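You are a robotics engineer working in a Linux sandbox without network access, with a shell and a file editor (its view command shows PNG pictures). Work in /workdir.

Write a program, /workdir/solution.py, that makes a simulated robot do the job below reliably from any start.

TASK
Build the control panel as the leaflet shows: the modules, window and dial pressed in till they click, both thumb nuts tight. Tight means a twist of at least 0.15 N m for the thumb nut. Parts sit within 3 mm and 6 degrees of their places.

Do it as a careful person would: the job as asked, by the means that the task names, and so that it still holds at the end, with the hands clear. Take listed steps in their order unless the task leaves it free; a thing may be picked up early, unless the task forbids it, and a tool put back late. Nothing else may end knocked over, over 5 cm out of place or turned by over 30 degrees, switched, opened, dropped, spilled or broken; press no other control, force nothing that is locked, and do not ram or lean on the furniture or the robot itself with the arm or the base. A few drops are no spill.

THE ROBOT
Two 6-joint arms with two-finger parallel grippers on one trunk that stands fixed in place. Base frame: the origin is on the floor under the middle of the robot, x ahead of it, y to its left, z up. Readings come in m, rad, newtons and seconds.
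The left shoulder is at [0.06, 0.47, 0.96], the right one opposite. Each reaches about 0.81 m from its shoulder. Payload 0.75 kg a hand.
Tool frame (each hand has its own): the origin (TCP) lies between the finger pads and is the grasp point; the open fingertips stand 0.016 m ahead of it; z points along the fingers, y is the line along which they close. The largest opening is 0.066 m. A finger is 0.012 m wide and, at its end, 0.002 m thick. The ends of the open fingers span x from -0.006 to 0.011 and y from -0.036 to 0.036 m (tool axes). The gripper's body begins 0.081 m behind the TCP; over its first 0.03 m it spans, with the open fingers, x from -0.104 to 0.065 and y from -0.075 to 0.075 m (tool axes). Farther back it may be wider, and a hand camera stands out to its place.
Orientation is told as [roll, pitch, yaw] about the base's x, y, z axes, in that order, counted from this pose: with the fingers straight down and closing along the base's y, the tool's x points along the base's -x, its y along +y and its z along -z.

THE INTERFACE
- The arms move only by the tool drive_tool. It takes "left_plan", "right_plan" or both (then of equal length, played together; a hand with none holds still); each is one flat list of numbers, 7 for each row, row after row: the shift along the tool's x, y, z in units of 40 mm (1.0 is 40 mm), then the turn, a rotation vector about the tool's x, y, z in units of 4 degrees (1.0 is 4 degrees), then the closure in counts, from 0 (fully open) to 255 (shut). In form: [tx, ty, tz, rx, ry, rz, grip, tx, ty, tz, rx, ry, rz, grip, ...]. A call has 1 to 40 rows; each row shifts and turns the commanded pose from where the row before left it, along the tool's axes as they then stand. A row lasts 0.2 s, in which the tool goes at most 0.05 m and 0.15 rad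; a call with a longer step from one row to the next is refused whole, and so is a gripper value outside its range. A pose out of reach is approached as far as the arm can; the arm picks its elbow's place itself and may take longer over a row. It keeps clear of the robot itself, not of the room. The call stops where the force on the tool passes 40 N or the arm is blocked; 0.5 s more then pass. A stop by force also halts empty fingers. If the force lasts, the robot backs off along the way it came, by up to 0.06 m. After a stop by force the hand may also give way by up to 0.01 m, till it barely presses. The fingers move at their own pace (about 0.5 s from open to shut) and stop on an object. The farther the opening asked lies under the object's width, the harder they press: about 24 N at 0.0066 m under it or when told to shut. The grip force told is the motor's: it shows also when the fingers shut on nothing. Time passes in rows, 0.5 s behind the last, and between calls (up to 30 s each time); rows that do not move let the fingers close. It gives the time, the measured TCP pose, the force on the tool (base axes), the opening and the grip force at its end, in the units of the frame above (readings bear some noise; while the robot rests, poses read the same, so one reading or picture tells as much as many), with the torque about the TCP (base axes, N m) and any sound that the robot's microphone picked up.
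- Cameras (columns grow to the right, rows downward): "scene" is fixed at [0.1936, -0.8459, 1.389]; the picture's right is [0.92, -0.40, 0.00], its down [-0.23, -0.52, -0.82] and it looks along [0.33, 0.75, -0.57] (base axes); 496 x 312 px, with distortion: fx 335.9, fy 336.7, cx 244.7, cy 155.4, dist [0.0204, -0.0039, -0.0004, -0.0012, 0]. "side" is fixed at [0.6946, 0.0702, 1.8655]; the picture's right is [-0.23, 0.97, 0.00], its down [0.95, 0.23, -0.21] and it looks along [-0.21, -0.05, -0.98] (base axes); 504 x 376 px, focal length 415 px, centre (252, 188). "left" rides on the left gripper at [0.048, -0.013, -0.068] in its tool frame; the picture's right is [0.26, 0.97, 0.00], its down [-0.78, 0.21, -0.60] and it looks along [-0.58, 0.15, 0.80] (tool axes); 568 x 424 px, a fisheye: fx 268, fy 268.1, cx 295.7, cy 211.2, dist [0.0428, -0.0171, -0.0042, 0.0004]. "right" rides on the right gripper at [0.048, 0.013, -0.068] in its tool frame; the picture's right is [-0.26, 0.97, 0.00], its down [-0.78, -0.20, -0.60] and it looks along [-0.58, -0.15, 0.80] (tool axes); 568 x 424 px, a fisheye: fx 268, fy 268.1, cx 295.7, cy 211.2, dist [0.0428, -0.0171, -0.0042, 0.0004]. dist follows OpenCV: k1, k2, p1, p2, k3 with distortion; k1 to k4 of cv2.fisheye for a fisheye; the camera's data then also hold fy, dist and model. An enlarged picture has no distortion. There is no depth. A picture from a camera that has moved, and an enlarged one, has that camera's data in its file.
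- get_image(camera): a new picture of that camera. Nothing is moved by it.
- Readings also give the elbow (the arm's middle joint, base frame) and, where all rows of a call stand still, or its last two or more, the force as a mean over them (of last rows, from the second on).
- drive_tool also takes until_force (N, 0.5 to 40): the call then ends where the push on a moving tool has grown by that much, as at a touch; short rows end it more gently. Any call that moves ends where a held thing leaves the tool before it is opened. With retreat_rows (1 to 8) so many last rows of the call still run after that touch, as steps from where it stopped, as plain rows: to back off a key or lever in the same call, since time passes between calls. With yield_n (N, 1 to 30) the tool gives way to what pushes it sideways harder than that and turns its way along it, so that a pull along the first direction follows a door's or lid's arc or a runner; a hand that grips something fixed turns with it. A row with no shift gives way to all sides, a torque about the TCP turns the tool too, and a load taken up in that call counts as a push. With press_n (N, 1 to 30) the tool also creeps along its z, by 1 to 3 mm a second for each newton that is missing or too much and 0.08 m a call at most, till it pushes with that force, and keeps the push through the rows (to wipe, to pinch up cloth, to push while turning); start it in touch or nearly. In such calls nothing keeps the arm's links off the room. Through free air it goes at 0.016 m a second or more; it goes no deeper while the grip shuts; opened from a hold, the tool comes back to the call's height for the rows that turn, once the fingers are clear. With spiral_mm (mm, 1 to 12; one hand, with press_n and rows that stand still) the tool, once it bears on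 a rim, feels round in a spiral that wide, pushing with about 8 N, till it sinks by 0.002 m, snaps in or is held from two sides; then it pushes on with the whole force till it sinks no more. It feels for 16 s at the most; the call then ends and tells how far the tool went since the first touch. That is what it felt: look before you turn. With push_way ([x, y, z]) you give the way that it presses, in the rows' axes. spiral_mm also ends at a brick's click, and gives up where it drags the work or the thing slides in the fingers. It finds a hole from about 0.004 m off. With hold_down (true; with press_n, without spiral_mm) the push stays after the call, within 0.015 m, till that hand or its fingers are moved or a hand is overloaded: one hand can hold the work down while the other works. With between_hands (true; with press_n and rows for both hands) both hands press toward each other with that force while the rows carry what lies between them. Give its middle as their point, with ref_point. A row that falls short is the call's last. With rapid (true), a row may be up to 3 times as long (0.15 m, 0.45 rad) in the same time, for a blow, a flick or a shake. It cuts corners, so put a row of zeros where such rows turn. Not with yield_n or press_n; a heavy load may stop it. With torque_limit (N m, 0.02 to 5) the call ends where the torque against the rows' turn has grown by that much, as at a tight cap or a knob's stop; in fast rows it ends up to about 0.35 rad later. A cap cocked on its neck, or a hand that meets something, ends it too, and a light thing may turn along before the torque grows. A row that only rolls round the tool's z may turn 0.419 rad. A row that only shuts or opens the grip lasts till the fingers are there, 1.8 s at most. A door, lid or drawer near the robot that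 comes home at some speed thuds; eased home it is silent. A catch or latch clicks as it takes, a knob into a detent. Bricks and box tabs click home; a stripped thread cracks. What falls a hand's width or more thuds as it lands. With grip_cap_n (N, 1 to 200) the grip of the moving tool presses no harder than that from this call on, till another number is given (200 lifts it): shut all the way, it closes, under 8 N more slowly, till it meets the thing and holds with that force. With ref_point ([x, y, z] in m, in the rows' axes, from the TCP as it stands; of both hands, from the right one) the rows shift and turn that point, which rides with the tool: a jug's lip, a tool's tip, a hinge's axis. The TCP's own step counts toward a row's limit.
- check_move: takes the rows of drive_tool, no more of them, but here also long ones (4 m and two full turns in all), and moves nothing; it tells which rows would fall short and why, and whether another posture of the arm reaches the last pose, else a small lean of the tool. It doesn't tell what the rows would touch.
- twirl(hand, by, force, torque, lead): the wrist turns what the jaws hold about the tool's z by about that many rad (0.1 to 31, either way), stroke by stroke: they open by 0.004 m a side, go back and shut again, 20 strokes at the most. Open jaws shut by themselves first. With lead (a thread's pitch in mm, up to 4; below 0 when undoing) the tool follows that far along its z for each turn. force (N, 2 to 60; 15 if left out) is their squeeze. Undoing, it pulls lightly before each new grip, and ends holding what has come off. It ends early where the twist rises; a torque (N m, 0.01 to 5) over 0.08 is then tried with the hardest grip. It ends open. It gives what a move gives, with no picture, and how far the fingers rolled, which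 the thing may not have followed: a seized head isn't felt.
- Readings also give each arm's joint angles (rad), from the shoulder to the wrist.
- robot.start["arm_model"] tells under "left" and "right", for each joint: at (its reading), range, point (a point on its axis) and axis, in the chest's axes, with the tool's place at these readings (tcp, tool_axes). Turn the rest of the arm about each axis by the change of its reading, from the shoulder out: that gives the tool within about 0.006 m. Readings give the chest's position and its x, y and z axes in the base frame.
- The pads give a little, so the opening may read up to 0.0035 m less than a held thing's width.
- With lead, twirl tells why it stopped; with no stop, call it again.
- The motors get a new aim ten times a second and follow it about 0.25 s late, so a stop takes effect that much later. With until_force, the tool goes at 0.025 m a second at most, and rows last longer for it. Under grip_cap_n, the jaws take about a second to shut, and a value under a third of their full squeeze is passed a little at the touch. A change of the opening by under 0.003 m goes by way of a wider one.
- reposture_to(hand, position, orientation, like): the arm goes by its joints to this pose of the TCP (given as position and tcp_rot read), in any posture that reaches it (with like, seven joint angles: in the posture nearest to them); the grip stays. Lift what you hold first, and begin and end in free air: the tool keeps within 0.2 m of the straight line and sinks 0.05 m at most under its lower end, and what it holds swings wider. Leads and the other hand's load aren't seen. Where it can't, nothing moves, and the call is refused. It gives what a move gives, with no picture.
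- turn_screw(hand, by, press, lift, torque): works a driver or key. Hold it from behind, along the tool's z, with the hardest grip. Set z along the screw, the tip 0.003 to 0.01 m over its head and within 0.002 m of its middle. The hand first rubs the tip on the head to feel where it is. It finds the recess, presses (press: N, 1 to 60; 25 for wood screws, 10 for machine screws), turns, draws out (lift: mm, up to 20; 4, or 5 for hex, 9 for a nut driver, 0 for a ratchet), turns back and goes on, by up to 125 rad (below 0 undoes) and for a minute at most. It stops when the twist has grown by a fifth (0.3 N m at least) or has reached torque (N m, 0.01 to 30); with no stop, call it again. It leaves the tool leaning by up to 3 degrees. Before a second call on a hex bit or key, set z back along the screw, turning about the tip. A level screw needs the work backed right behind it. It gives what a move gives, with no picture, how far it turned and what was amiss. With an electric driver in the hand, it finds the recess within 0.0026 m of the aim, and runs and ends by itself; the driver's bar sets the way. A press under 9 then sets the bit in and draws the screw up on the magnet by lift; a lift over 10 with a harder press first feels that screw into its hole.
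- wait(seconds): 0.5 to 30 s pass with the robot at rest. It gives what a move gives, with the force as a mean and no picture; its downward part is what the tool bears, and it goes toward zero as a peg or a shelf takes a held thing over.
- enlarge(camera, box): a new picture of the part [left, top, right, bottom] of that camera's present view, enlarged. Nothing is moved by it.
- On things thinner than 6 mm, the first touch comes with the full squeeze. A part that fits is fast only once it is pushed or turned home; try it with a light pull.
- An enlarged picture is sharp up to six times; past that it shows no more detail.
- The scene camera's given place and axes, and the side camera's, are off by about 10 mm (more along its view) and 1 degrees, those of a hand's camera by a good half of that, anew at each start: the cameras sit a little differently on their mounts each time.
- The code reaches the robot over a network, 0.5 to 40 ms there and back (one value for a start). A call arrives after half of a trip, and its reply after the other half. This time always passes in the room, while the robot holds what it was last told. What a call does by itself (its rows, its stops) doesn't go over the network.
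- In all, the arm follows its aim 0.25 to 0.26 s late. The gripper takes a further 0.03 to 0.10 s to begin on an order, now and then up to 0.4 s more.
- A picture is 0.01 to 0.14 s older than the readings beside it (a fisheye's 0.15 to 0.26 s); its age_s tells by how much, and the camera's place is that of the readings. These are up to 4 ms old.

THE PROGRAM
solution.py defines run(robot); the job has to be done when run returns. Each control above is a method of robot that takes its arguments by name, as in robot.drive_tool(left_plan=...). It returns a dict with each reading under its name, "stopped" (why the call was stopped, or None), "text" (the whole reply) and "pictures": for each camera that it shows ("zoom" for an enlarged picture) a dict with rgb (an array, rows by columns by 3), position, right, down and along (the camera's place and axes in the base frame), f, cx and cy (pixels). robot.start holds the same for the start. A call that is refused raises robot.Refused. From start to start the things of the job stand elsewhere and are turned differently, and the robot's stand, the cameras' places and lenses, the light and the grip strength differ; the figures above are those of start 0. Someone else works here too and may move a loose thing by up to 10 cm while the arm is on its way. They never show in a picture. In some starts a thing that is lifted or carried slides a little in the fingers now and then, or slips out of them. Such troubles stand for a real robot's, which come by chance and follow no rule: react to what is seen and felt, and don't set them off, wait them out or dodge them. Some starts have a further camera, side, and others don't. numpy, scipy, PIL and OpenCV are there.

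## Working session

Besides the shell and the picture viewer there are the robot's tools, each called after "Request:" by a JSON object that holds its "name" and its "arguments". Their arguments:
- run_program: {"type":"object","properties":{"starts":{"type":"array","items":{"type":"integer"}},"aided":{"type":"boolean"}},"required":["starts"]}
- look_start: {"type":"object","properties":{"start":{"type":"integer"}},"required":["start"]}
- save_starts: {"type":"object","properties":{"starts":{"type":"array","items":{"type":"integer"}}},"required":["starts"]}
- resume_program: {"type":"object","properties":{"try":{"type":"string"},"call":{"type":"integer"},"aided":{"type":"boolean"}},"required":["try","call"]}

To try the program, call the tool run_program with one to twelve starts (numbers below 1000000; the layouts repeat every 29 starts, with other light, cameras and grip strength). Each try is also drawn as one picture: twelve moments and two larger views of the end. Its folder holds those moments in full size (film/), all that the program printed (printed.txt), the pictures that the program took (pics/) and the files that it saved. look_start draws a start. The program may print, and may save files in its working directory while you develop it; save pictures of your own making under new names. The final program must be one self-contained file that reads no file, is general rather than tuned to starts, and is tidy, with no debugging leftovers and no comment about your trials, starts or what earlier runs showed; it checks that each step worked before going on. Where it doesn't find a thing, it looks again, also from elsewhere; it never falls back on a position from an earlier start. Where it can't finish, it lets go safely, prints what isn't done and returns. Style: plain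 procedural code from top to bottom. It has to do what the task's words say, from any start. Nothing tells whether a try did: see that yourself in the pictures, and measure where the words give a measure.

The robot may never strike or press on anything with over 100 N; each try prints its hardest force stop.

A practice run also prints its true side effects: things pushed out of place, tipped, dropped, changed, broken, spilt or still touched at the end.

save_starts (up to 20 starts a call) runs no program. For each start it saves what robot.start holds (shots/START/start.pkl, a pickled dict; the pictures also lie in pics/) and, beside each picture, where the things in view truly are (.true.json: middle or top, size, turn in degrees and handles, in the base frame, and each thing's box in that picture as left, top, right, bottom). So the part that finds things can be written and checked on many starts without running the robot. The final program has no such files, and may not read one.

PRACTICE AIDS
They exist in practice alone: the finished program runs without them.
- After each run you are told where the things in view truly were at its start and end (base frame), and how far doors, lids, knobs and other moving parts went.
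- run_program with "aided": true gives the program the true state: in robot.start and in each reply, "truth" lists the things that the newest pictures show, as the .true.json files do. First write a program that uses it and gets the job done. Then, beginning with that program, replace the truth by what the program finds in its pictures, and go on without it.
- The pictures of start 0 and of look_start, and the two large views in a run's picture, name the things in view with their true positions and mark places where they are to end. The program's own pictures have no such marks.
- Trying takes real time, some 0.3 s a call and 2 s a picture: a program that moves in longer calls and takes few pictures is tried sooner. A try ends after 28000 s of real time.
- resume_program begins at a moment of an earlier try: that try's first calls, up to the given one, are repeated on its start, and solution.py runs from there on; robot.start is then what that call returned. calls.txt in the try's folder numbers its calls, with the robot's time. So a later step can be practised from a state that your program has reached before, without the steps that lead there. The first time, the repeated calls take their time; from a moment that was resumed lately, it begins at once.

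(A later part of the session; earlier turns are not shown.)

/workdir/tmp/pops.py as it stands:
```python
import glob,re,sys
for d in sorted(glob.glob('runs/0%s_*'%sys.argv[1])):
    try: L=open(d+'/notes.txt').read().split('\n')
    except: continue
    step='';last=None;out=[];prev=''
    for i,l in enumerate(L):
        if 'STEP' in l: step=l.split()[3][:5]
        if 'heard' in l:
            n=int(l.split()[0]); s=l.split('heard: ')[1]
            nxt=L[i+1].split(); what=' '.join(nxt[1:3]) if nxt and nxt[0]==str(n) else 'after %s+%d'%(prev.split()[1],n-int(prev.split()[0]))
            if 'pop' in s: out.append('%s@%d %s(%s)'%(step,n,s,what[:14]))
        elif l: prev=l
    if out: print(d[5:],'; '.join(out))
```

Request:
{"name": "run_program", "arguments": {"starts": [1,2,4,8,10,14,18,19,22,23,24,26], "aided": true}}

```text
start 1: the program ran to its end; ended at 1710 s after 1185 calls; force stops 0; side effects: none; picture: runs/029_start1/film.png
truly, at the start (base frame, m): panel housing middle [0.584, -0.002, 0.771], turned 89.0 degrees; circuit board middle [0.422, -0.03, 0.767], turned -90.0 degrees; grey push button middle [0.61, 0.194, 0.764], turned 119.0 degrees; grey push button middle [0.369, 0.274, 0.764], turned -46.0 degrees; grey push button middle [0.417, 0.253, 0.764], turned 50.0 degrees; grey push button middle [0.674, 0.267, 0.764], turned -35.0 degrees; green push button middle [0.667, 0.33, 0.764], turned -112.0 degrees; red push button middle [0.339, 0.113, 0.764], turned -12.0 degrees; light ring middle [0.618, 0.306, 0.754], turned -3.0 degrees; fascia middle [0.595, -0.362, 0.755], turned -90.0 degrees; display module middle [0.588, 0.398, 0.758], turned 94.0 degrees; selector switch middle [0.474, 0.47, 0.758],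 turned -33.0 degrees; relay middle [0.497, 0.1, 0.757], turned -96.0 degrees; relay middle [0.398, 0.404, 0.757], turned -155.0 degrees; coding plug middle [0.487, 0.141, 0.757], turned 66.0 degrees; buzzer middle [0.475, 0.403, 0.756], turned -10.0 degrees
truly, at the end (base frame, m): panel housing middle [0.558, -0.014, 0.771], turned 80.0 degrees; circuit board middle [0.558, -0.014, 0.766], turned 80.0 degrees; grey push button middle [0.578, -0.042, 0.774], turned 24.0 degrees; grey push button middle [0.369, 0.274, 0.764], turned -46.0 degrees; grey push button middle [0.417, 0.253, 0.764], turned 50.0 degrees; grey push button middle [0.674, 0.267, 0.764], turned -35.0 degrees; green push button middle [0.667, 0.33, 0.764], turned -112.0 degrees; red push button middle [0.339, 0.113, 0.764], turned -12.0 degrees; light ring middle [0.544, -0.098, 0.776], turned -115.0 degrees; fascia middle [0.558, -0.014, 0.775], turned 80.0 degrees; display module middle [0.543, 0.021, 0.768], turned 80.0 degrees; selector switch middle [0.543, -0.098, 0.777], turned 170.0 degrees; relay middle [0.51, -0.13, 0.767], turned 80.0 degrees; relay middle [0.398, 0.404, 0.757], turned -155.0 degrees; coding plug middle [0.607, 0.103, 0.767], turned 80.0 degrees; buzzer middle [0.423, -0.025, 0.756], turned -93.0 degrees

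start 2: the program ran to its end; ended at 1488 s after 1149 calls; force stops 0; side effects: none; picture: runs/029_start2/film.png
truly, at the start (base frame, m): panel housing middle [0.557, -0.035, 0.771], turned -90.0 degrees; circuit board middle [0.427, 0.0, 0.767], turned 83.0 degrees; grey push button middle [0.563, 0.401, 0.764], turned -154.0 degrees; grey push button middle [0.569, 0.255, 0.764], turned 50.0 degrees; grey push button middle [0.352, 0.352, 0.764], turned 137.0 degrees; grey push button middle [0.423, 0.394, 0.764], turned 166.0 degrees; green push button middle [0.338, -0.016, 0.764], turned -42.0 degrees; red push button middle [0.623, 0.293, 0.764], turned -62.0 degrees; light ring middle [0.4, 0.447, 0.745], turned -97.0 degrees; fascia middle [0.633, -0.39, 0.761], turned 49.0 degrees; display module middle [0.379, 0.212, 0.758], turned 30.0 degrees; selector switch middle [0.555, 0.158, 0.767], turned 48.0 degrees; relay middle [0.493, 0.24, 0.757], turned 93.0 degrees; relay middle [0.516, 0.358, 0.757], turned 36.0 degrees; coding plug middle [0.615, 0.182, 0.757], turned 11.0 degrees; buzzer middle [0.502, 0.18, 0.756], turned -104.0 degrees
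truly, at the end (base frame, m): panel housing middle [0.516, -0.267, 0.771], turned -94.0 degrees; circuit board middle [0.516, -0.268, 0.766], turned -94.0 degrees; grey push button middle [0.563, 0.401, 0.764], turned -154.0 degrees; grey push button middle [0.493, -0.242, 0.774], turned -22.0 degrees; grey push button middle [0.352, 0.352, 0.764], turned 137.0 degrees; grey push button middle [0.423, 0.394, 0.764], turned 166.0 degrees; green push button middle [0.338, -0.016, 0.764], turned -42.0 degrees; red push button middle [0.623, 0.293, 0.764], turned -62.0 degrees; light ring middle [0.523, -0.183, 0.776], turned 141.0 degrees; fascia middle [0.516, -0.268, 0.775], turned -95.0 degrees; display module middle [0.533, -0.301, 0.768], turned -94.0 degrees; selector switch middle [0.522, -0.183, 0.777], turned 86.0 degrees; relay middle [0.552, -0.148, 0.767], turned 85.0 degrees; relay middle [0.516, 0.358, 0.757], turned 36.0 degrees; coding plug middle [0.478, -0.389, 0.767], turned -94.0 degrees; buzzer middle [0.491, -0.211, 0.766], turned 8.0 degrees

start 4: the program ran to its end; ended at 2052 s after 1167 calls; force stops 0; side effects: none; picture: runs/029_start4/film.png
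truly, at the start (base frame, m): panel housing middle [0.572, -0.025, 0.771], turned -92.0 degrees; circuit board middle [0.437, -0.016, 0.767], turned -92.0 degrees; grey push button middle [0.366, -0.008, 0.764], turned 170.0 degrees; grey push button middle [0.369, 0.042, 0.764], turned 118.0 degrees; grey push button middle [0.661, 0.294, 0.764], turned 94.0 degrees; grey push button middle [0.459, 0.244, 0.764], turned -112.0 degrees; green push button middle [0.634, 0.177, 0.764], turned -139.0 degrees; red push button middle [0.378, 0.291, 0.764], turned -97.0 degrees; light ring middle [0.451, 0.416, 0.754], turned 132.0 degrees; fascia middle [0.666, -0.37, 0.76], turned 167.0 degrees; display module middle [0.414, 0.215, 0.758], turned -92.0 degrees; selector switch middle [0.381, 0.37, 0.767], turned -102.0 degrees; relay middle [0.611, 0.322, 0.757], turned 55.0 degrees; relay middle [0.662, 0.263, 0.757], turned 167.0 degrees; coding plug middle [0.566, 0.369, 0.757], turned 104.0 degrees; buzzer middle [0.502, 0.417, 0.756], turned 74.0 degrees
truly, at the end (base frame, m): panel housing middle [0.561, 0.01, 0.771], turned -78.0 degrees; circuit board middle [0.56, 0.01, 0.766], turned -78.0 degrees; grey push button middle [0.531, 0.029, 0.774], turned 122.0 degrees; grey push button middle [0.369, 0.042, 0.764], turned 118.0 degrees; grey push button middle [0.661, 0.294, 0.764], turned 94.0 degrees; grey push button middle [0.459, 0.244, 0.764], turned -112.0 degrees; green push button middle [0.634, 0.177, 0.764], turned -139.0 degrees; red push button middle [0.378, 0.291, 0.764], turned -97.0 degrees; light ring middle [0.543, 0.093, 0.776], turned 6.0 degrees; fascia middle [0.56, 0.01, 0.775], turned -78.0 degrees; display module middle [0.414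, 0.215, 0.758], turned -92.0 degrees; selector switch middle [0.542, 0.093, 0.777], turned -167.0 degrees; relay middle [0.611, 0.322, 0.757], turned 55.0 degrees; relay middle [0.561, 0.135, 0.768], turned 102.0 degrees; coding plug middle [0.559, -0.117, 0.767], turned 103.0 degrees; display window middle [0.633, -0.369, 0.754], turned -180.0 degrees

start 8: the program ran to its end; ended at 1706 s after 1247 calls; force stops 0; side effects: none; picture: runs/029_start8/film.png
truly, at the start (base frame, m): panel housing middle [0.557, -0.035, 0.771], turned -90.0 degrees; circuit board middle [0.441, -0.005, 0.767], turned -89.0 degrees; grey push button middle [0.567, 0.296, 0.764], turned 48.0 degrees; grey push button middle [0.652, 0.067, 0.764], turned -135.0 degrees; grey push button middle [0.642, 0.358, 0.764], turned -150.0 degrees; grey push button middle [0.504, 0.313, 0.764], turned -4.0 degrees; green push button middle [0.522, 0.255, 0.764], turned 35.0 degrees; red push button middle [0.637, 0.281, 0.764], turned -69.0 degrees; light ring middle [0.584, 0.378, 0.754], turned 147.0 degrees; fascia middle [0.522, -0.283, 0.764], turned 0.0 degrees; display module middle [0.408, 0.392, 0.758], turned 169.0 degrees; selector switch middle [0.469, 0.304, 0.767], turned -96.0 degrees; relay middle [0.354, 0.097, 0.757], turned 119.0 degrees; relay middle [0.647, 0.129, 0.757], turned -47.0 degrees; coding plug middle [0.511, 0.428, 0.748], turned -37.0 degrees; buzzer middle [0.535, 0.348, 0.756], turned 79.0 degrees
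truly, at the end (base frame, m): panel housing middle [0.53, 0.0, 0.771], turned -94.0 degrees; circuit board middle [0.53, 0.0, 0.766], turned -94.0 degrees; grey push button middle [0.567, 0.296, 0.764], turned 48.0 degrees; grey push button middle [0.506, 0.026, 0.774], turned -126.0 degrees; grey push button middle [0.642, 0.358, 0.764], turned -150.0 degrees; grey push button middle [0.504, 0.313, 0.764], turned -4.0 degrees; green push button middle [0.522, 0.255, 0.764], turned 35.0 degrees; red push button middle [0.637, 0.281, 0.764], turned -69.0 degrees; light ring middle [0.535, 0.085, 0.776], turned -138.0 degrees; fascia middle [0.529, -0.001, 0.775], turned -94.0 degrees; display module middle [0.548, -0.033, 0.768], turned -94.0 degrees; selector switch middle [0.535, 0.085, 0.777], turned 176.0 degrees; relay middle [0.354, 0.097, 0.757], turned 119.0 degrees; relay middle [0.565, 0.12, 0.767], turned -93.0 degrees; buzzer middle [0.504, 0.056, 0.766], turned -161.0 degrees; display window middle [0.547, -0.034, 0.784], turned 86.0 degrees

start 10: the program ran to its end; ended at 1136 s after 917 calls; force stops 0; side effects: none; picture: runs/029_start10/film.png
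truly, at the start (base frame, m): panel housing middle [0.557, -0.035, 0.771], turned -90.0 degrees; circuit board middle [0.422, -0.03, 0.767], turned -90.0 degrees; grey push button middle [0.47, 0.32, 0.764], turned 127.0 degrees; grey push button middle [0.638, 0.109, 0.764], turned -119.0 degrees; grey push button middle [0.666, 0.276, 0.764], turned 16.0 degrees; grey push button middle [0.348, 0.286, 0.764], turned 142.0 degrees; green push button middle [0.466, 0.367, 0.764], turned 11.0 degrees; red push button middle [0.524, 0.33, 0.764], turned 89.0 degrees; light ring middle [0.472, 0.428, 0.75], turned 174.0 degrees; fascia middle [0.522, -0.283, 0.764], turned 0.0 degrees; display module middle [0.403, 0.176, 0.758], turned 119.0 degrees; selector switch middle [0.627, 0.34, 0.767], turned 8.0 degrees; relay middle [0.559, 0.4, 0.757], turned -167.0 degrees; relay middle [0.651, 0.204, 0.757], turned 58.0 degrees; coding plug middle [0.366, 0.345, 0.757], turned 77.0 degrees; buzzer middle [0.415, 0.429, 0.747], turned 0.0 degrees
truly, at the end (base frame, m): panel housing middle [0.498, -0.288, 0.771], turned -96.0 degrees; circuit board middle [0.498, -0.287, 0.766], turned -96.0 degrees; grey push button middle [0.47, 0.32, 0.764], turned 127.0 degrees; grey push button middle [0.475, -0.261, 0.774], turned -157.0 degrees; grey push button middle [0.666, 0.276, 0.764], turned 16.0 degrees; grey push button middle [0.348, 0.286, 0.764], turned 142.0 degrees; green push button middle [0.466, 0.367, 0.764], turned 11.0 degrees; red push button middle [0.524, 0.33, 0.764], turned 89.0 degrees; light ring middle [0.506, -0.203, 0.776], turned -175.0 degrees; fascia middle [0.497, -0.288, 0.775], turned -96.0 degrees; display module middle [0.514, -0.321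, 0.768], turned -96.0 degrees; selector switch middle [0.506, -0.203, 0.777], turned -6.0 degrees; relay middle [0.559, 0.4, 0.757], turned -167.0 degrees; relay middle [0.537, -0.168, 0.767], turned 84.0 degrees; coding plug middle [0.457, -0.408, 0.767], turned -95.0 degrees; buzzer middle [0.415, 0.429, 0.747], turned 0.0 degrees

start 14: the program ran to its end; ended at 2441 s after 1602 calls; force stops 1, the hardest at 57 N; side effects: none; picture: runs/029_start14/film.png
truly, at the start (base frame, m): panel housing middle [0.58, -0.028, 0.771], turned -91.0 degrees; circuit board middle [0.445, -0.022, 0.767], turned -91.0 degrees; grey push button middle [0.448, 0.212, 0.764], turned -47.0 degrees; grey push button middle [0.446, 0.256, 0.764], turned 42.0 degrees; grey push button middle [0.433, 0.299, 0.764], turned -43.0 degrees; grey push button middle [0.466, 0.152, 0.764], turned 5.0 degrees; green push button middle [0.461, 0.383, 0.764], turned 98.0 degrees; red push button middle [0.557, 0.388, 0.764], turned 103.0 degrees; light ring middle [0.684, 0.35, 0.754], turned 79.0 degrees; fascia middle [0.622, -0.39, 0.759], turned 94.0 degrees; display module middle [0.401, 0.167, 0.758], turned 169.0 degrees; selector switch middle [0.629, 0.413, 0.767], turned -142.0 degrees; relay middle [0.589, 0.216, 0.757], turned 93.0 degrees; relay middle [0.367, 0.303, 0.757], turned -122.0 degrees; coding plug middle [0.472, 0.418, 0.757], turned 74.0 degrees; buzzer middle [0.625, 0.315, 0.756], turned 143.0 degrees
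truly, at the end (base frame, m): panel housing middle [0.564, 0.015, 0.771], turned -97.0 degrees; circuit board middle [0.564, 0.016, 0.766], turned -97.0 degrees; grey push button middle [0.448, 0.212, 0.764], turned -47.0 degrees; grey push button middle [0.446, 0.256, 0.764], turned 42.0 degrees; grey push button middle [0.433, 0.299, 0.764], turned -43.0 degrees; grey push button middle [0.542, 0.042, 0.774], turned -107.0 degrees; green push button middle [0.461, 0.383, 0.764], turned 98.0 degrees; red push button middle [0.557, 0.388, 0.764], turned 103.0 degrees; light ring middle [0.687, 0.344, 0.769], turned -175.0 degrees; fascia middle [0.563, 0.015, 0.775], turned -97.0 degrees; display module middle [0.58, -0.018, 0.768], turned -97.0 degrees; selector switch middle [0.687, 0.344, 0.768], turned -102.0 degrees; relay middle [0.511, 0.344, 0.757], turned 113.0 degrees; relay middle [0.367, 0.303, 0.757], turned -122.0 degrees; buzzer middle [0.542, 0.073, 0.766], turned 169.0 degrees; display window middle [0.579, -0.019, 0.786], turned 83.0 degrees

start 18: the program ran to its end; ended at 1677 s after 1244 calls; force stops 0; side effects: none; picture: runs/029_start18/film.png
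truly, at the start (base frame, m): panel housing middle [0.517, -0.022, 0.771], turned -88.0 degrees; circuit board middle [0.382, -0.021, 0.767], turned -88.0 degrees; grey push button middle [0.31, 0.277, 0.764], turned -44.0 degrees; grey push button middle [0.526, 0.395, 0.764], turned -93.0 degrees; grey push button middle [0.336, 0.415, 0.764], turned -151.0 degrees; grey push button middle [0.458, 0.157, 0.764], turned -78.0 degrees; green push button middle [0.344, 0.378, 0.764], turned -105.0 degrees; red push button middle [0.588, 0.087, 0.764], turned -12.0 degrees; light ring middle [0.588, 0.212, 0.754], turned 20.0 degrees; fascia middle [0.603, -0.411, 0.762], turned 94.0 degrees; display module middle [0.344, 0.221, 0.758], turned 33.0 degrees; selector switch middle [0.626, 0.271, 0.767], turned 151.0 degrees; relay middle [0.466, 0.255, 0.757], turned 113.0 degrees; relay middle [0.506, 0.214, 0.757], turned 153.0 degrees; coding plug middle [0.307, 0.009, 0.757], turned 124.0 degrees; buzzer middle [0.572, 0.292, 0.756], turned -57.0 degrees
truly, at the end (base frame, m): panel housing middle [0.477, -0.052, 0.771], turned -89.0 degrees; circuit board middle [0.478, -0.052, 0.766], turned -89.0 degrees; grey push button middle [0.31, 0.277, 0.764], turned -44.0 degrees; grey push button middle [0.526, 0.395, 0.764], turned -93.0 degrees; grey push button middle [0.336, 0.415, 0.764], turned -151.0 degrees; grey push button middle [0.452, -0.029, 0.774], turned -140.0 degrees; green push button middle [0.344, 0.378, 0.764], turned -105.0 degrees; red push button middle [0.588, 0.087, 0.764], turned -12.0 degrees; light ring middle [0.472, 0.037, 0.769], turned 110.0 degrees; fascia middle [0.478, -0.051, 0.775], turned -89.0 degrees; display module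 middle [0.498, -0.084, 0.768], turned -89.0 degrees; selector switch middle [0.351, -0.045, 0.767], turned -69.0 degrees; relay middle [0.466, 0.255, 0.757], turned 113.0 degrees; relay middle [0.503, 0.07, 0.767], turned 91.0 degrees; coding plug middle [0.451, -0.177, 0.767], turned 91.0 degrees; buzzer middle [0.448, 0.001, 0.766], turned 55.0 degrees

start 19: the program ran to its end; ended at 1674 s after 1267 calls; force stops 0; side effects: none; picture: runs/029_start19/film.png
truly, at the start (base frame, m): panel housing middle [0.557, -0.035, 0.771], turned -90.0 degrees; circuit board middle [0.422, -0.03, 0.767], turned -90.0 degrees; grey push button middle [0.338, 0.362, 0.764], turned 117.0 degrees; grey push button middle [0.64, -0.059, 0.764], turned -18.0 degrees; grey push button middle [0.352, 0.208, 0.764], turned 170.0 degrees; grey push button middle [0.431, 0.156, 0.764], turned -85.0 degrees; green push button middle [0.587, 0.329, 0.764], turned 117.0 degrees; red push button middle [0.337, 0.305, 0.764], turned -79.0 degrees; light ring middle [0.515, 0.459, 0.745], turned -130.0 degrees; fascia middle [0.492, -0.276, 0.764], turned 10.0 degrees; display module middle [0.526, 0.348, 0.758], turned 121.0 degrees; selector switch middle [0.505, 0.245, 0.767], turned 85.0 degrees; relay middle [0.396, 0.384, 0.757], turned -25.0 degrees; relay middle [0.633, 0.236, 0.757], turned 140.0 degrees; coding plug middle [0.499, 0.222, 0.757], turned 176.0 degrees; buzzer middle [0.639, 0.108, 0.756], turned -16.0 degrees
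truly, at the end (base frame, m): panel housing middle [0.554, 0.004, 0.771], turned -107.0 degrees; circuit board middle [0.554, 0.003, 0.766], turned -107.0 degrees; grey push button middle [0.338, 0.362, 0.764], turned 117.0 degrees; grey push button middle [0.537, 0.033, 0.774], turned 17.0 degrees; grey push button middle [0.352, 0.208, 0.764], turned 170.0 degrees; grey push button middle [0.431, 0.156, 0.764], turned -85.0 degrees; green push button middle [0.587, 0.329, 0.764], turned 117.0 degrees; red push button middle [0.337, 0.305, 0.764], turned -79.0 degrees; light ring middle [0.42, -0.036, 0.766], turned 129.0 degrees; fascia middle [0.553, 0.003, 0.775], turned -107.0 degrees; display module middle [0.564, -0.033, 0.768], turned -106.0 degrees; selector switch middle [0.421, -0.036, 0.767], turned -10.0 degrees; relay middle [0.396, 0.384, 0.757], turned -25.0 degrees; relay middle [0.615, 0.113, 0.767], turned 73.0 degrees; coding plug middle [0.492, -0.107, 0.767], turned 74.0 degrees; display window middle [0.563, -0.033, 0.784], turned 73.0 degrees

start 22: the program ran to its end; ended at 861 s after 678 calls; force stops 0; side effects: none; picture: runs/029_start22/film.png
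truly, at the start (base frame, m): panel housing middle [0.496, -0.132, 0.771], turned -89.0 degrees; circuit board middle [0.361, -0.13, 0.767], turned -89.0 degrees; grey push button middle [0.355, 0.22, 0.764], turned -161.0 degrees; grey push button middle [0.388, 0.283, 0.764], turned 44.0 degrees; grey push button middle [0.502, 0.212, 0.764], turned 13.0 degrees; grey push button middle [0.324, 0.083, 0.764], turned -172.0 degrees; green push button middle [0.274, -0.046, 0.764], turned -143.0 degrees; red push button middle [0.577, -0.144, 0.764], turned 110.0 degrees; light ring middle [0.47, 0.284, 0.754], turned -117.0 degrees; fascia middle [0.467, -0.381, 0.764], turned 1.0 degrees; display module middle [0.55, 0.304, 0.758], turned -92.0 degrees; selector switch middle [0.338, 0.14, 0.767], turned 60.0 degrees; relay middle [0.441, 0.126, 0.757], turned -175.0 degrees; relay middle [0.375, 0.083, 0.757], turned 8.0 degrees; coding plug middle [0.273, 0.261, 0.757], turned 27.0 degrees; buzzer middle [0.56, 0.219, 0.756], turned -23.0 degrees
truly, at the end (base frame, m): panel housing middle [0.465, -0.212, 0.771], turned -90.0 degrees; circuit board middle [0.465, -0.212, 0.766], turned -90.0 degrees; grey push button middle [0.355, 0.22, 0.764], turned -161.0 degrees; grey push button middle [0.388, 0.283, 0.764], turned 44.0 degrees; grey push button middle [0.502, 0.212, 0.764], turned 13.0 degrees; grey push button middle [0.44, -0.188, 0.774], turned 166.0 degrees; green push button middle [0.274, -0.046, 0.764], turned -143.0 degrees; red push button middle [0.577, -0.144, 0.764], turned 110.0 degrees; light ring middle [0.465, -0.127, 0.776], turned -75.0 degrees; fascia middle [0.464, -0.212, 0.775], turned -90.0 degrees; display module middle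 [0.485, -0.244, 0.768], turned -90.0 degrees; selector switch middle [0.466, -0.127, 0.777], turned 1.0 degrees; relay middle [0.493, -0.09, 0.767], turned 90.0 degrees; relay middle [0.375, 0.083, 0.757], turned 8.0 degrees; coding plug middle [0.436, -0.336, 0.767], turned -91.0 degrees; buzzer middle [0.436, -0.158, 0.766], turned -2.0 degrees

start 23: the program ran to its end; ended at 1167 s after 895 calls; force stops 0; side effects: none; picture: runs/029_start23/film.png
truly, at the start (base frame, m): panel housing middle [0.569, -0.044, 0.771], turned -91.0 degrees; circuit board middle [0.434, -0.037, 0.767], turned -91.0 degrees; grey push button middle [0.476, 0.146, 0.764], turned -42.0 degrees; grey push button middle [0.477, 0.273, 0.764], turned -135.0 degrees; grey push button middle [0.368, 0.281, 0.764], turned -95.0 degrees; grey push button middle [0.395, 0.223, 0.764], turned -120.0 degrees; green push button middle [0.649, 0.067, 0.764], turned -44.0 degrees; red push button middle [0.407, 0.371, 0.764], turned -128.0 degrees; light ring middle [0.525, 0.359, 0.754], turned 102.0 degrees; fascia middle [0.531, -0.291, 0.764], turned -1.0 degrees; display module middle [0.393, 0.162, 0.758], turned 173.0 degrees; selector switch middle [0.619, 0.414, 0.765], turned 147.0 degrees; relay middle [0.654, 0.228, 0.757], turned 126.0 degrees; relay middle [0.523, 0.309, 0.757], turned 144.0 degrees; coding plug middle [0.465, 0.306, 0.757], turned -50.0 degrees; buzzer middle [0.617, 0.355, 0.756], turned 121.0 degrees
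truly, at the end (base frame, m): panel housing middle [0.521, -0.27, 0.771], turned -97.0 degrees; circuit board middle [0.521, -0.271, 0.766], turned -97.0 degrees; grey push button middle [0.499, -0.243, 0.774], turned -112.0 degrees; grey push button middle [0.477, 0.273, 0.764], turned -135.0 degrees; grey push button middle [0.368, 0.281, 0.764], turned -95.0 degrees; grey push button middle [0.395, 0.223, 0.764], turned -120.0 degrees; green push button middle [0.649, 0.067, 0.764], turned -44.0 degrees; red push button middle [0.407, 0.371, 0.764], turned -128.0 degrees; light ring middle [0.531, -0.186, 0.778], turned -18.0 degrees; fascia middle [0.52, -0.27, 0.775], turned -97.0 degrees; display module middle [0.537, -0.305, 0.768], turned -97.0 degrees; selector switch middle [0.531, -0.186, 0.779], turned -7.0 degrees; relay middle [0.563, -0.153, 0.767], turned 83.0 degrees; relay middle [0.523, 0.309, 0.757], turned 144.0 degrees; coding plug middle [0.477, -0.39, 0.767], turned -97.0 degrees; buzzer middle [0.499, -0.213, 0.766], turned -147.0 degrees

start 24: the program ran to its end; ended at 1450 s after 1109 calls; force stops 2, the hardest at 40 N; side effects: none; picture: runs/029_start24/film.png
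truly, at the start (base frame, m): panel housing middle [0.557, -0.035, 0.771], turned -90.0 degrees; circuit board middle [0.422, -0.03, 0.767], turned -90.0 degrees; grey push button middle [0.352, 0.256, 0.764], turned 125.0 degrees; grey push button middle [0.696, 0.233, 0.764], turned 46.0 degrees; grey push button middle [0.567, 0.41, 0.764], turned -133.0 degrees; grey push button middle [0.348, 0.003, 0.764], turned 109.0 degrees; green push button middle [0.642, 0.195, 0.764], turned 139.0 degrees; red push button middle [0.484, 0.472, 0.755], turned 51.0 degrees; light ring middle [0.635, 0.306, 0.754], turned -91.0 degrees; fascia middle [0.522, -0.283, 0.764], turned 0.0 degrees; display module middle [0.439, 0.217, 0.758], turned 77.0 degrees; selector switch middle [0.495, 0.234, 0.767], turned -10.0 degrees; relay middle [0.385, 0.354, 0.757], turned 55.0 degrees; relay middle [0.639, 0.06, 0.757], turned 31.0 degrees; coding plug middle [0.342, 0.066, 0.757], turned 127.0 degrees; buzzer middle [0.495, 0.414, 0.756], turned 37.0 degrees
truly, at the end (base frame, m): panel housing middle [0.536, 0.0, 0.771], turned -94.0 degrees; circuit board middle [0.536, 0.0, 0.766], turned -94.0 degrees; grey push button middle [0.352, 0.256, 0.764], turned 125.0 degrees; grey push button middle [0.696, 0.233, 0.764], turned 46.0 degrees; grey push button middle [0.567, 0.41, 0.764], turned -133.0 degrees; grey push button middle [0.513, 0.026, 0.774], turned 95.0 degrees; green push button middle [0.642, 0.195, 0.764], turned 139.0 degrees; red push button middle [0.484, 0.472, 0.755], turned 51.0 degrees; light ring middle [0.542, 0.085, 0.776], turned -50.0 degrees; fascia middle [0.535, 0.0, 0.775], turned -94.0 degrees; display module middle [0.554, -0.033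, 0.768], turned -94.0 degrees; selector switch middle [0.542, 0.085, 0.777], turned -4.0 degrees; relay middle [0.385, 0.354, 0.757], turned 55.0 degrees; relay middle [0.571, 0.12, 0.767], turned 86.0 degrees; coding plug middle [0.5, -0.122, 0.767], turned 86.0 degrees; buzzer middle [0.511, 0.056, 0.766], turned 113.0 degrees

start 26: the program ran to its end; ended at 1009 s after 807 calls; force stops 0; side effects: none; picture: runs/029_start26/film.png
truly, at the start (base frame, m): panel housing middle [0.482, -0.069, 0.771], turned -91.0 degrees; circuit board middle [0.347, -0.061, 0.767], turned -91.0 degrees; grey push button middle [0.278, 0.273, 0.764], turned 124.0 degrees; grey push button middle [0.474, 0.222, 0.764], turned 146.0 degrees; grey push button middle [0.456, 0.38, 0.764], turned -148.0 degrees; grey push button middle [0.508, 0.206, 0.764], turned 44.0 degrees; green push button middle [0.285, 0.322, 0.764], turned -10.0 degrees; red push button middle [0.276, 0.156, 0.764], turned 124.0 degrees; light ring middle [0.363, 0.348, 0.754], turned 90.0 degrees; fascia middle [0.541, -0.467, 0.758], turned 86.0 degrees; display module middle [0.539, 0.332, 0.758], turned -93.0 degrees; selector switch middle [0.269, 0.03, 0.767], turned 91.0 degrees; relay middle [0.429, 0.122, 0.757], turned -90.0 degrees; relay middle [0.391, 0.132, 0.757], turned 33.0 degrees; coding plug middle [0.349, 0.285, 0.757], turned -154.0 degrees; buzzer middle [0.585, 0.239, 0.756], turned 146.0 degrees
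truly, at the end (base frame, m): panel housing middle [0.467, -0.039, 0.771], turned -96.0 degrees; circuit board middle [0.467, -0.038, 0.766], turned -96.0 degrees; grey push button middle [0.278, 0.273, 0.764], turned 124.0 degrees; grey push button middle [0.474, 0.222, 0.764], turned 146.0 degrees; grey push button middle [0.456, 0.38, 0.764], turned -148.0 degrees; grey push button middle [0.445, -0.012, 0.774], turned -29.0 degrees; green push button middle [0.285, 0.322, 0.764], turned -10.0 degrees; red push button middle [0.276, 0.156, 0.764], turned 124.0 degrees; light ring middle [0.476, 0.046, 0.776], turned -21.0 degrees; fascia middle [0.466, -0.038, 0.775], turned -96.0 degrees; display module middle [0.483, -0.072, 0.768], turned -96.0 degrees; selector switch middle [0.476, 0.046, 0.777], turned 84.0 degrees; relay middle [0.507, 0.08, 0.767], turned -96.0 degrees; relay middle [0.391, 0.132, 0.757], turned 33.0 degrees; coding plug middle [0.425, -0.158, 0.767], turned 83.0 degrees; buzzer middle [0.444, 0.019, 0.766], turned 53.0 degrees
```

```bash
cd /workdir; wc -l src/*.py; ls runs | tail -15
```

```text
    66 src/00_head.py
   134 src/10_shapes.py
   129 src/20_parts.py
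   166 src/30_vision.py
   179 src/35_finding.py
   167 src/40_arms.py
   207 src/45_planning.py
   192 src/50_looking.py
   298 src/60_knowing.py
   341 src/70_handling.py
    77 src/75_nuts.py
   150 src/80_job.py
  2106 total
028_start5
028_start8
028_start9
029_start1
029_start10
029_start14
029_start18
029_start19
029_start2
029_start22
029_start23
029_start24
029_start26
029_start4
029_start8
```

```bash
cd /workdir; cat dev/e17.py; python3 tmp/pops.py 29 | cut -c1-200 | head -50
```

```text
def drop_here(bench,arm,gap):
    hold, bench["hold"] = bench["hold"], None
    hold["thing"]["pose"] = tool_pose(arm) @ inverse(hold["grip"]); set_gap(arm, gap); drive(arm, [], 3); note('OPENED'); lift(arm, 0.035)
real_put=put_in_seat
def put_in_seat(bench,seat,which):
    hold = bench["hold"]; arm, thing = hold["arm"], hold["thing"]; rng=np.random.default_rng(LOG[0].n); name=thing['name']
    if is_large(thing) or thing.get('tested'): return real_put(bench,seat,which)
    thing['tested']=True; bench['sounds'][:]=['due']*(name in CLICKING); E=ENTRY[name]
    for k,r in enumerate((3.5,3,2.5,2,1.5,1,.5,0,0,.5,1,1,0,1.5,1.5,2)):
        if k%6==0:
            over = hover_over(thing, goals_of(bench, thing, seat)[which], hold["grip"])
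            if k: lift(arm,.01); move(arm, over, rest=2)
            else: travel(bench, arm, over)
            check_hold(bench)
            if not sight_panel(bench, look(arm, goals_of(bench, thing, seat)[0][:3, 3], 0.11)): raise RuntimeError('panel')
            goal = goals_of(bench, thing, seat)[which]
            if goal[2, 2] < 0:
                which, upright = which - 1, goals_of(bench, thing, seat)[which - 1]
                goal, hold["grip"] = upright, inverse(upright) @ goal @ hold["grip"]
        a=rng.uniform(0,7); tool=shifted(goal@hold['grip'],np.array([r*np.cos(a),r*np.sin(a),E])*MM)
        approach(arm,shifted(tool,3*MM*Z),1.1,*([6*Z] if k%6==0 else [2*Z]))
        out=[]; inward=unit((arm['shoulder']-goal[:3,3])*[1,1,0])
        for rows in ([(1,0),(-1,0)],[(-3,1),(-4.5,2),(-4.5,2)]):
            push(arm,[(shifted(tool,h*MM*Z),-f*Z) for h,f in rows])
            d=difference(tool_pose(arm),shifted(goal@hold['grip'],E*MM*Z))/U; out.append(np.array([d[:3]@inward,d[:3]@np.cross(Z,inward),d[2]]))
        note('PECK',name,'r',r,'lean',int(np.arccos(-tool[2,2])/DEG),*out,d[3:])
        if out[1][2]<-2.4 or 'snap' in bench['sounds']:
            if name not in CLICKING or name=='dial':
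                t=tool_pose(arm); push(arm,[(shifted(t,-h*MM*Z),-Z) for h in (1.5,3,4)]); note('DEEPER',height_over(hold,goal)-E)
                if height_over(hold,goal)-E>-5: relax(arm); lift(arm,.008); continue
            if name=='dial': push(arm,[(tool_pose(arm),0*Z)])
            break
        truth(arm,name)
        if 'snap' in bench['sounds']: break
        t=tool_pose(arm); move(arm,shifted(t,3*MM*Z),shifted(t,6*MM*Z))
    truth(arm,name); drop_here(bench,arm,opening(hold['width'],3)); truth(arm,name)
def screw_down(bench,nut): pass
real_fit=fit_part
def fit_part(bench,number):
    real_fit(bench,number)
    if number==17:
        dial=things_named(bench,'dial')[0]
        with suppress(RuntimeError):
            choice = best_grip(bench, dial, np.zeros((2,1)), danger_zones(height_map(bench, [dial]))); arm=choice['arm']; grasp(bench,dial,choice)
            t=tool_pose(arm); note('PULL',bench['sounds']); truth(arm,'fascia')
            for h in (3,6,9):
                move(arm,shifted(t,h*MM*Z),rest=2); note('PULLED',difference(tool_pose(arm),t)[:3]/MM); truth(arm,'fascia')
            move(arm,shifted(t,3*MM*Z),t,rest=1); note('BACK'); bench['sounds'][:]=['due']; press_down(bench,arm); release(bench,arm,choice['gap'])
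ONLY=[0,1,2,3,4,5,7,13,14,15,17,18]
029_start1 light@702 pop(PECK light); dial@888 pop(slid [0.8)
029_start10 light@577 pop(PECK light); dial@700 pop(after PECK+2); dial@707 snap, pop(DEEPER -11.88)
029_start14 light@593 pop(after TRUE+1); dial@913 pop(after approach)
029_start19 dial@1037 pop(slid [); dial@1040 snap, pop(down 0); windo@1250 pop(after press+1)
029_start2 dial@985 snap, pop(DEEPER -11.86)
029_start22 dial@627 pop(gap 44.40)
029_start23 relay@383 pop(down 1.20); dial@769 pop(PECK dial)
029_start24 light@579 pop(PECK light); dial@815 pop(after PECK+2); dial@821 pop(PECK dial); windo@1077 pop(after press+2)
029_start26 dial@683 pop(PECK dial)
029_start8 light@795 pop(after TRUE+1); dial@1077 snap, pop(DEEPER -11.79)
```

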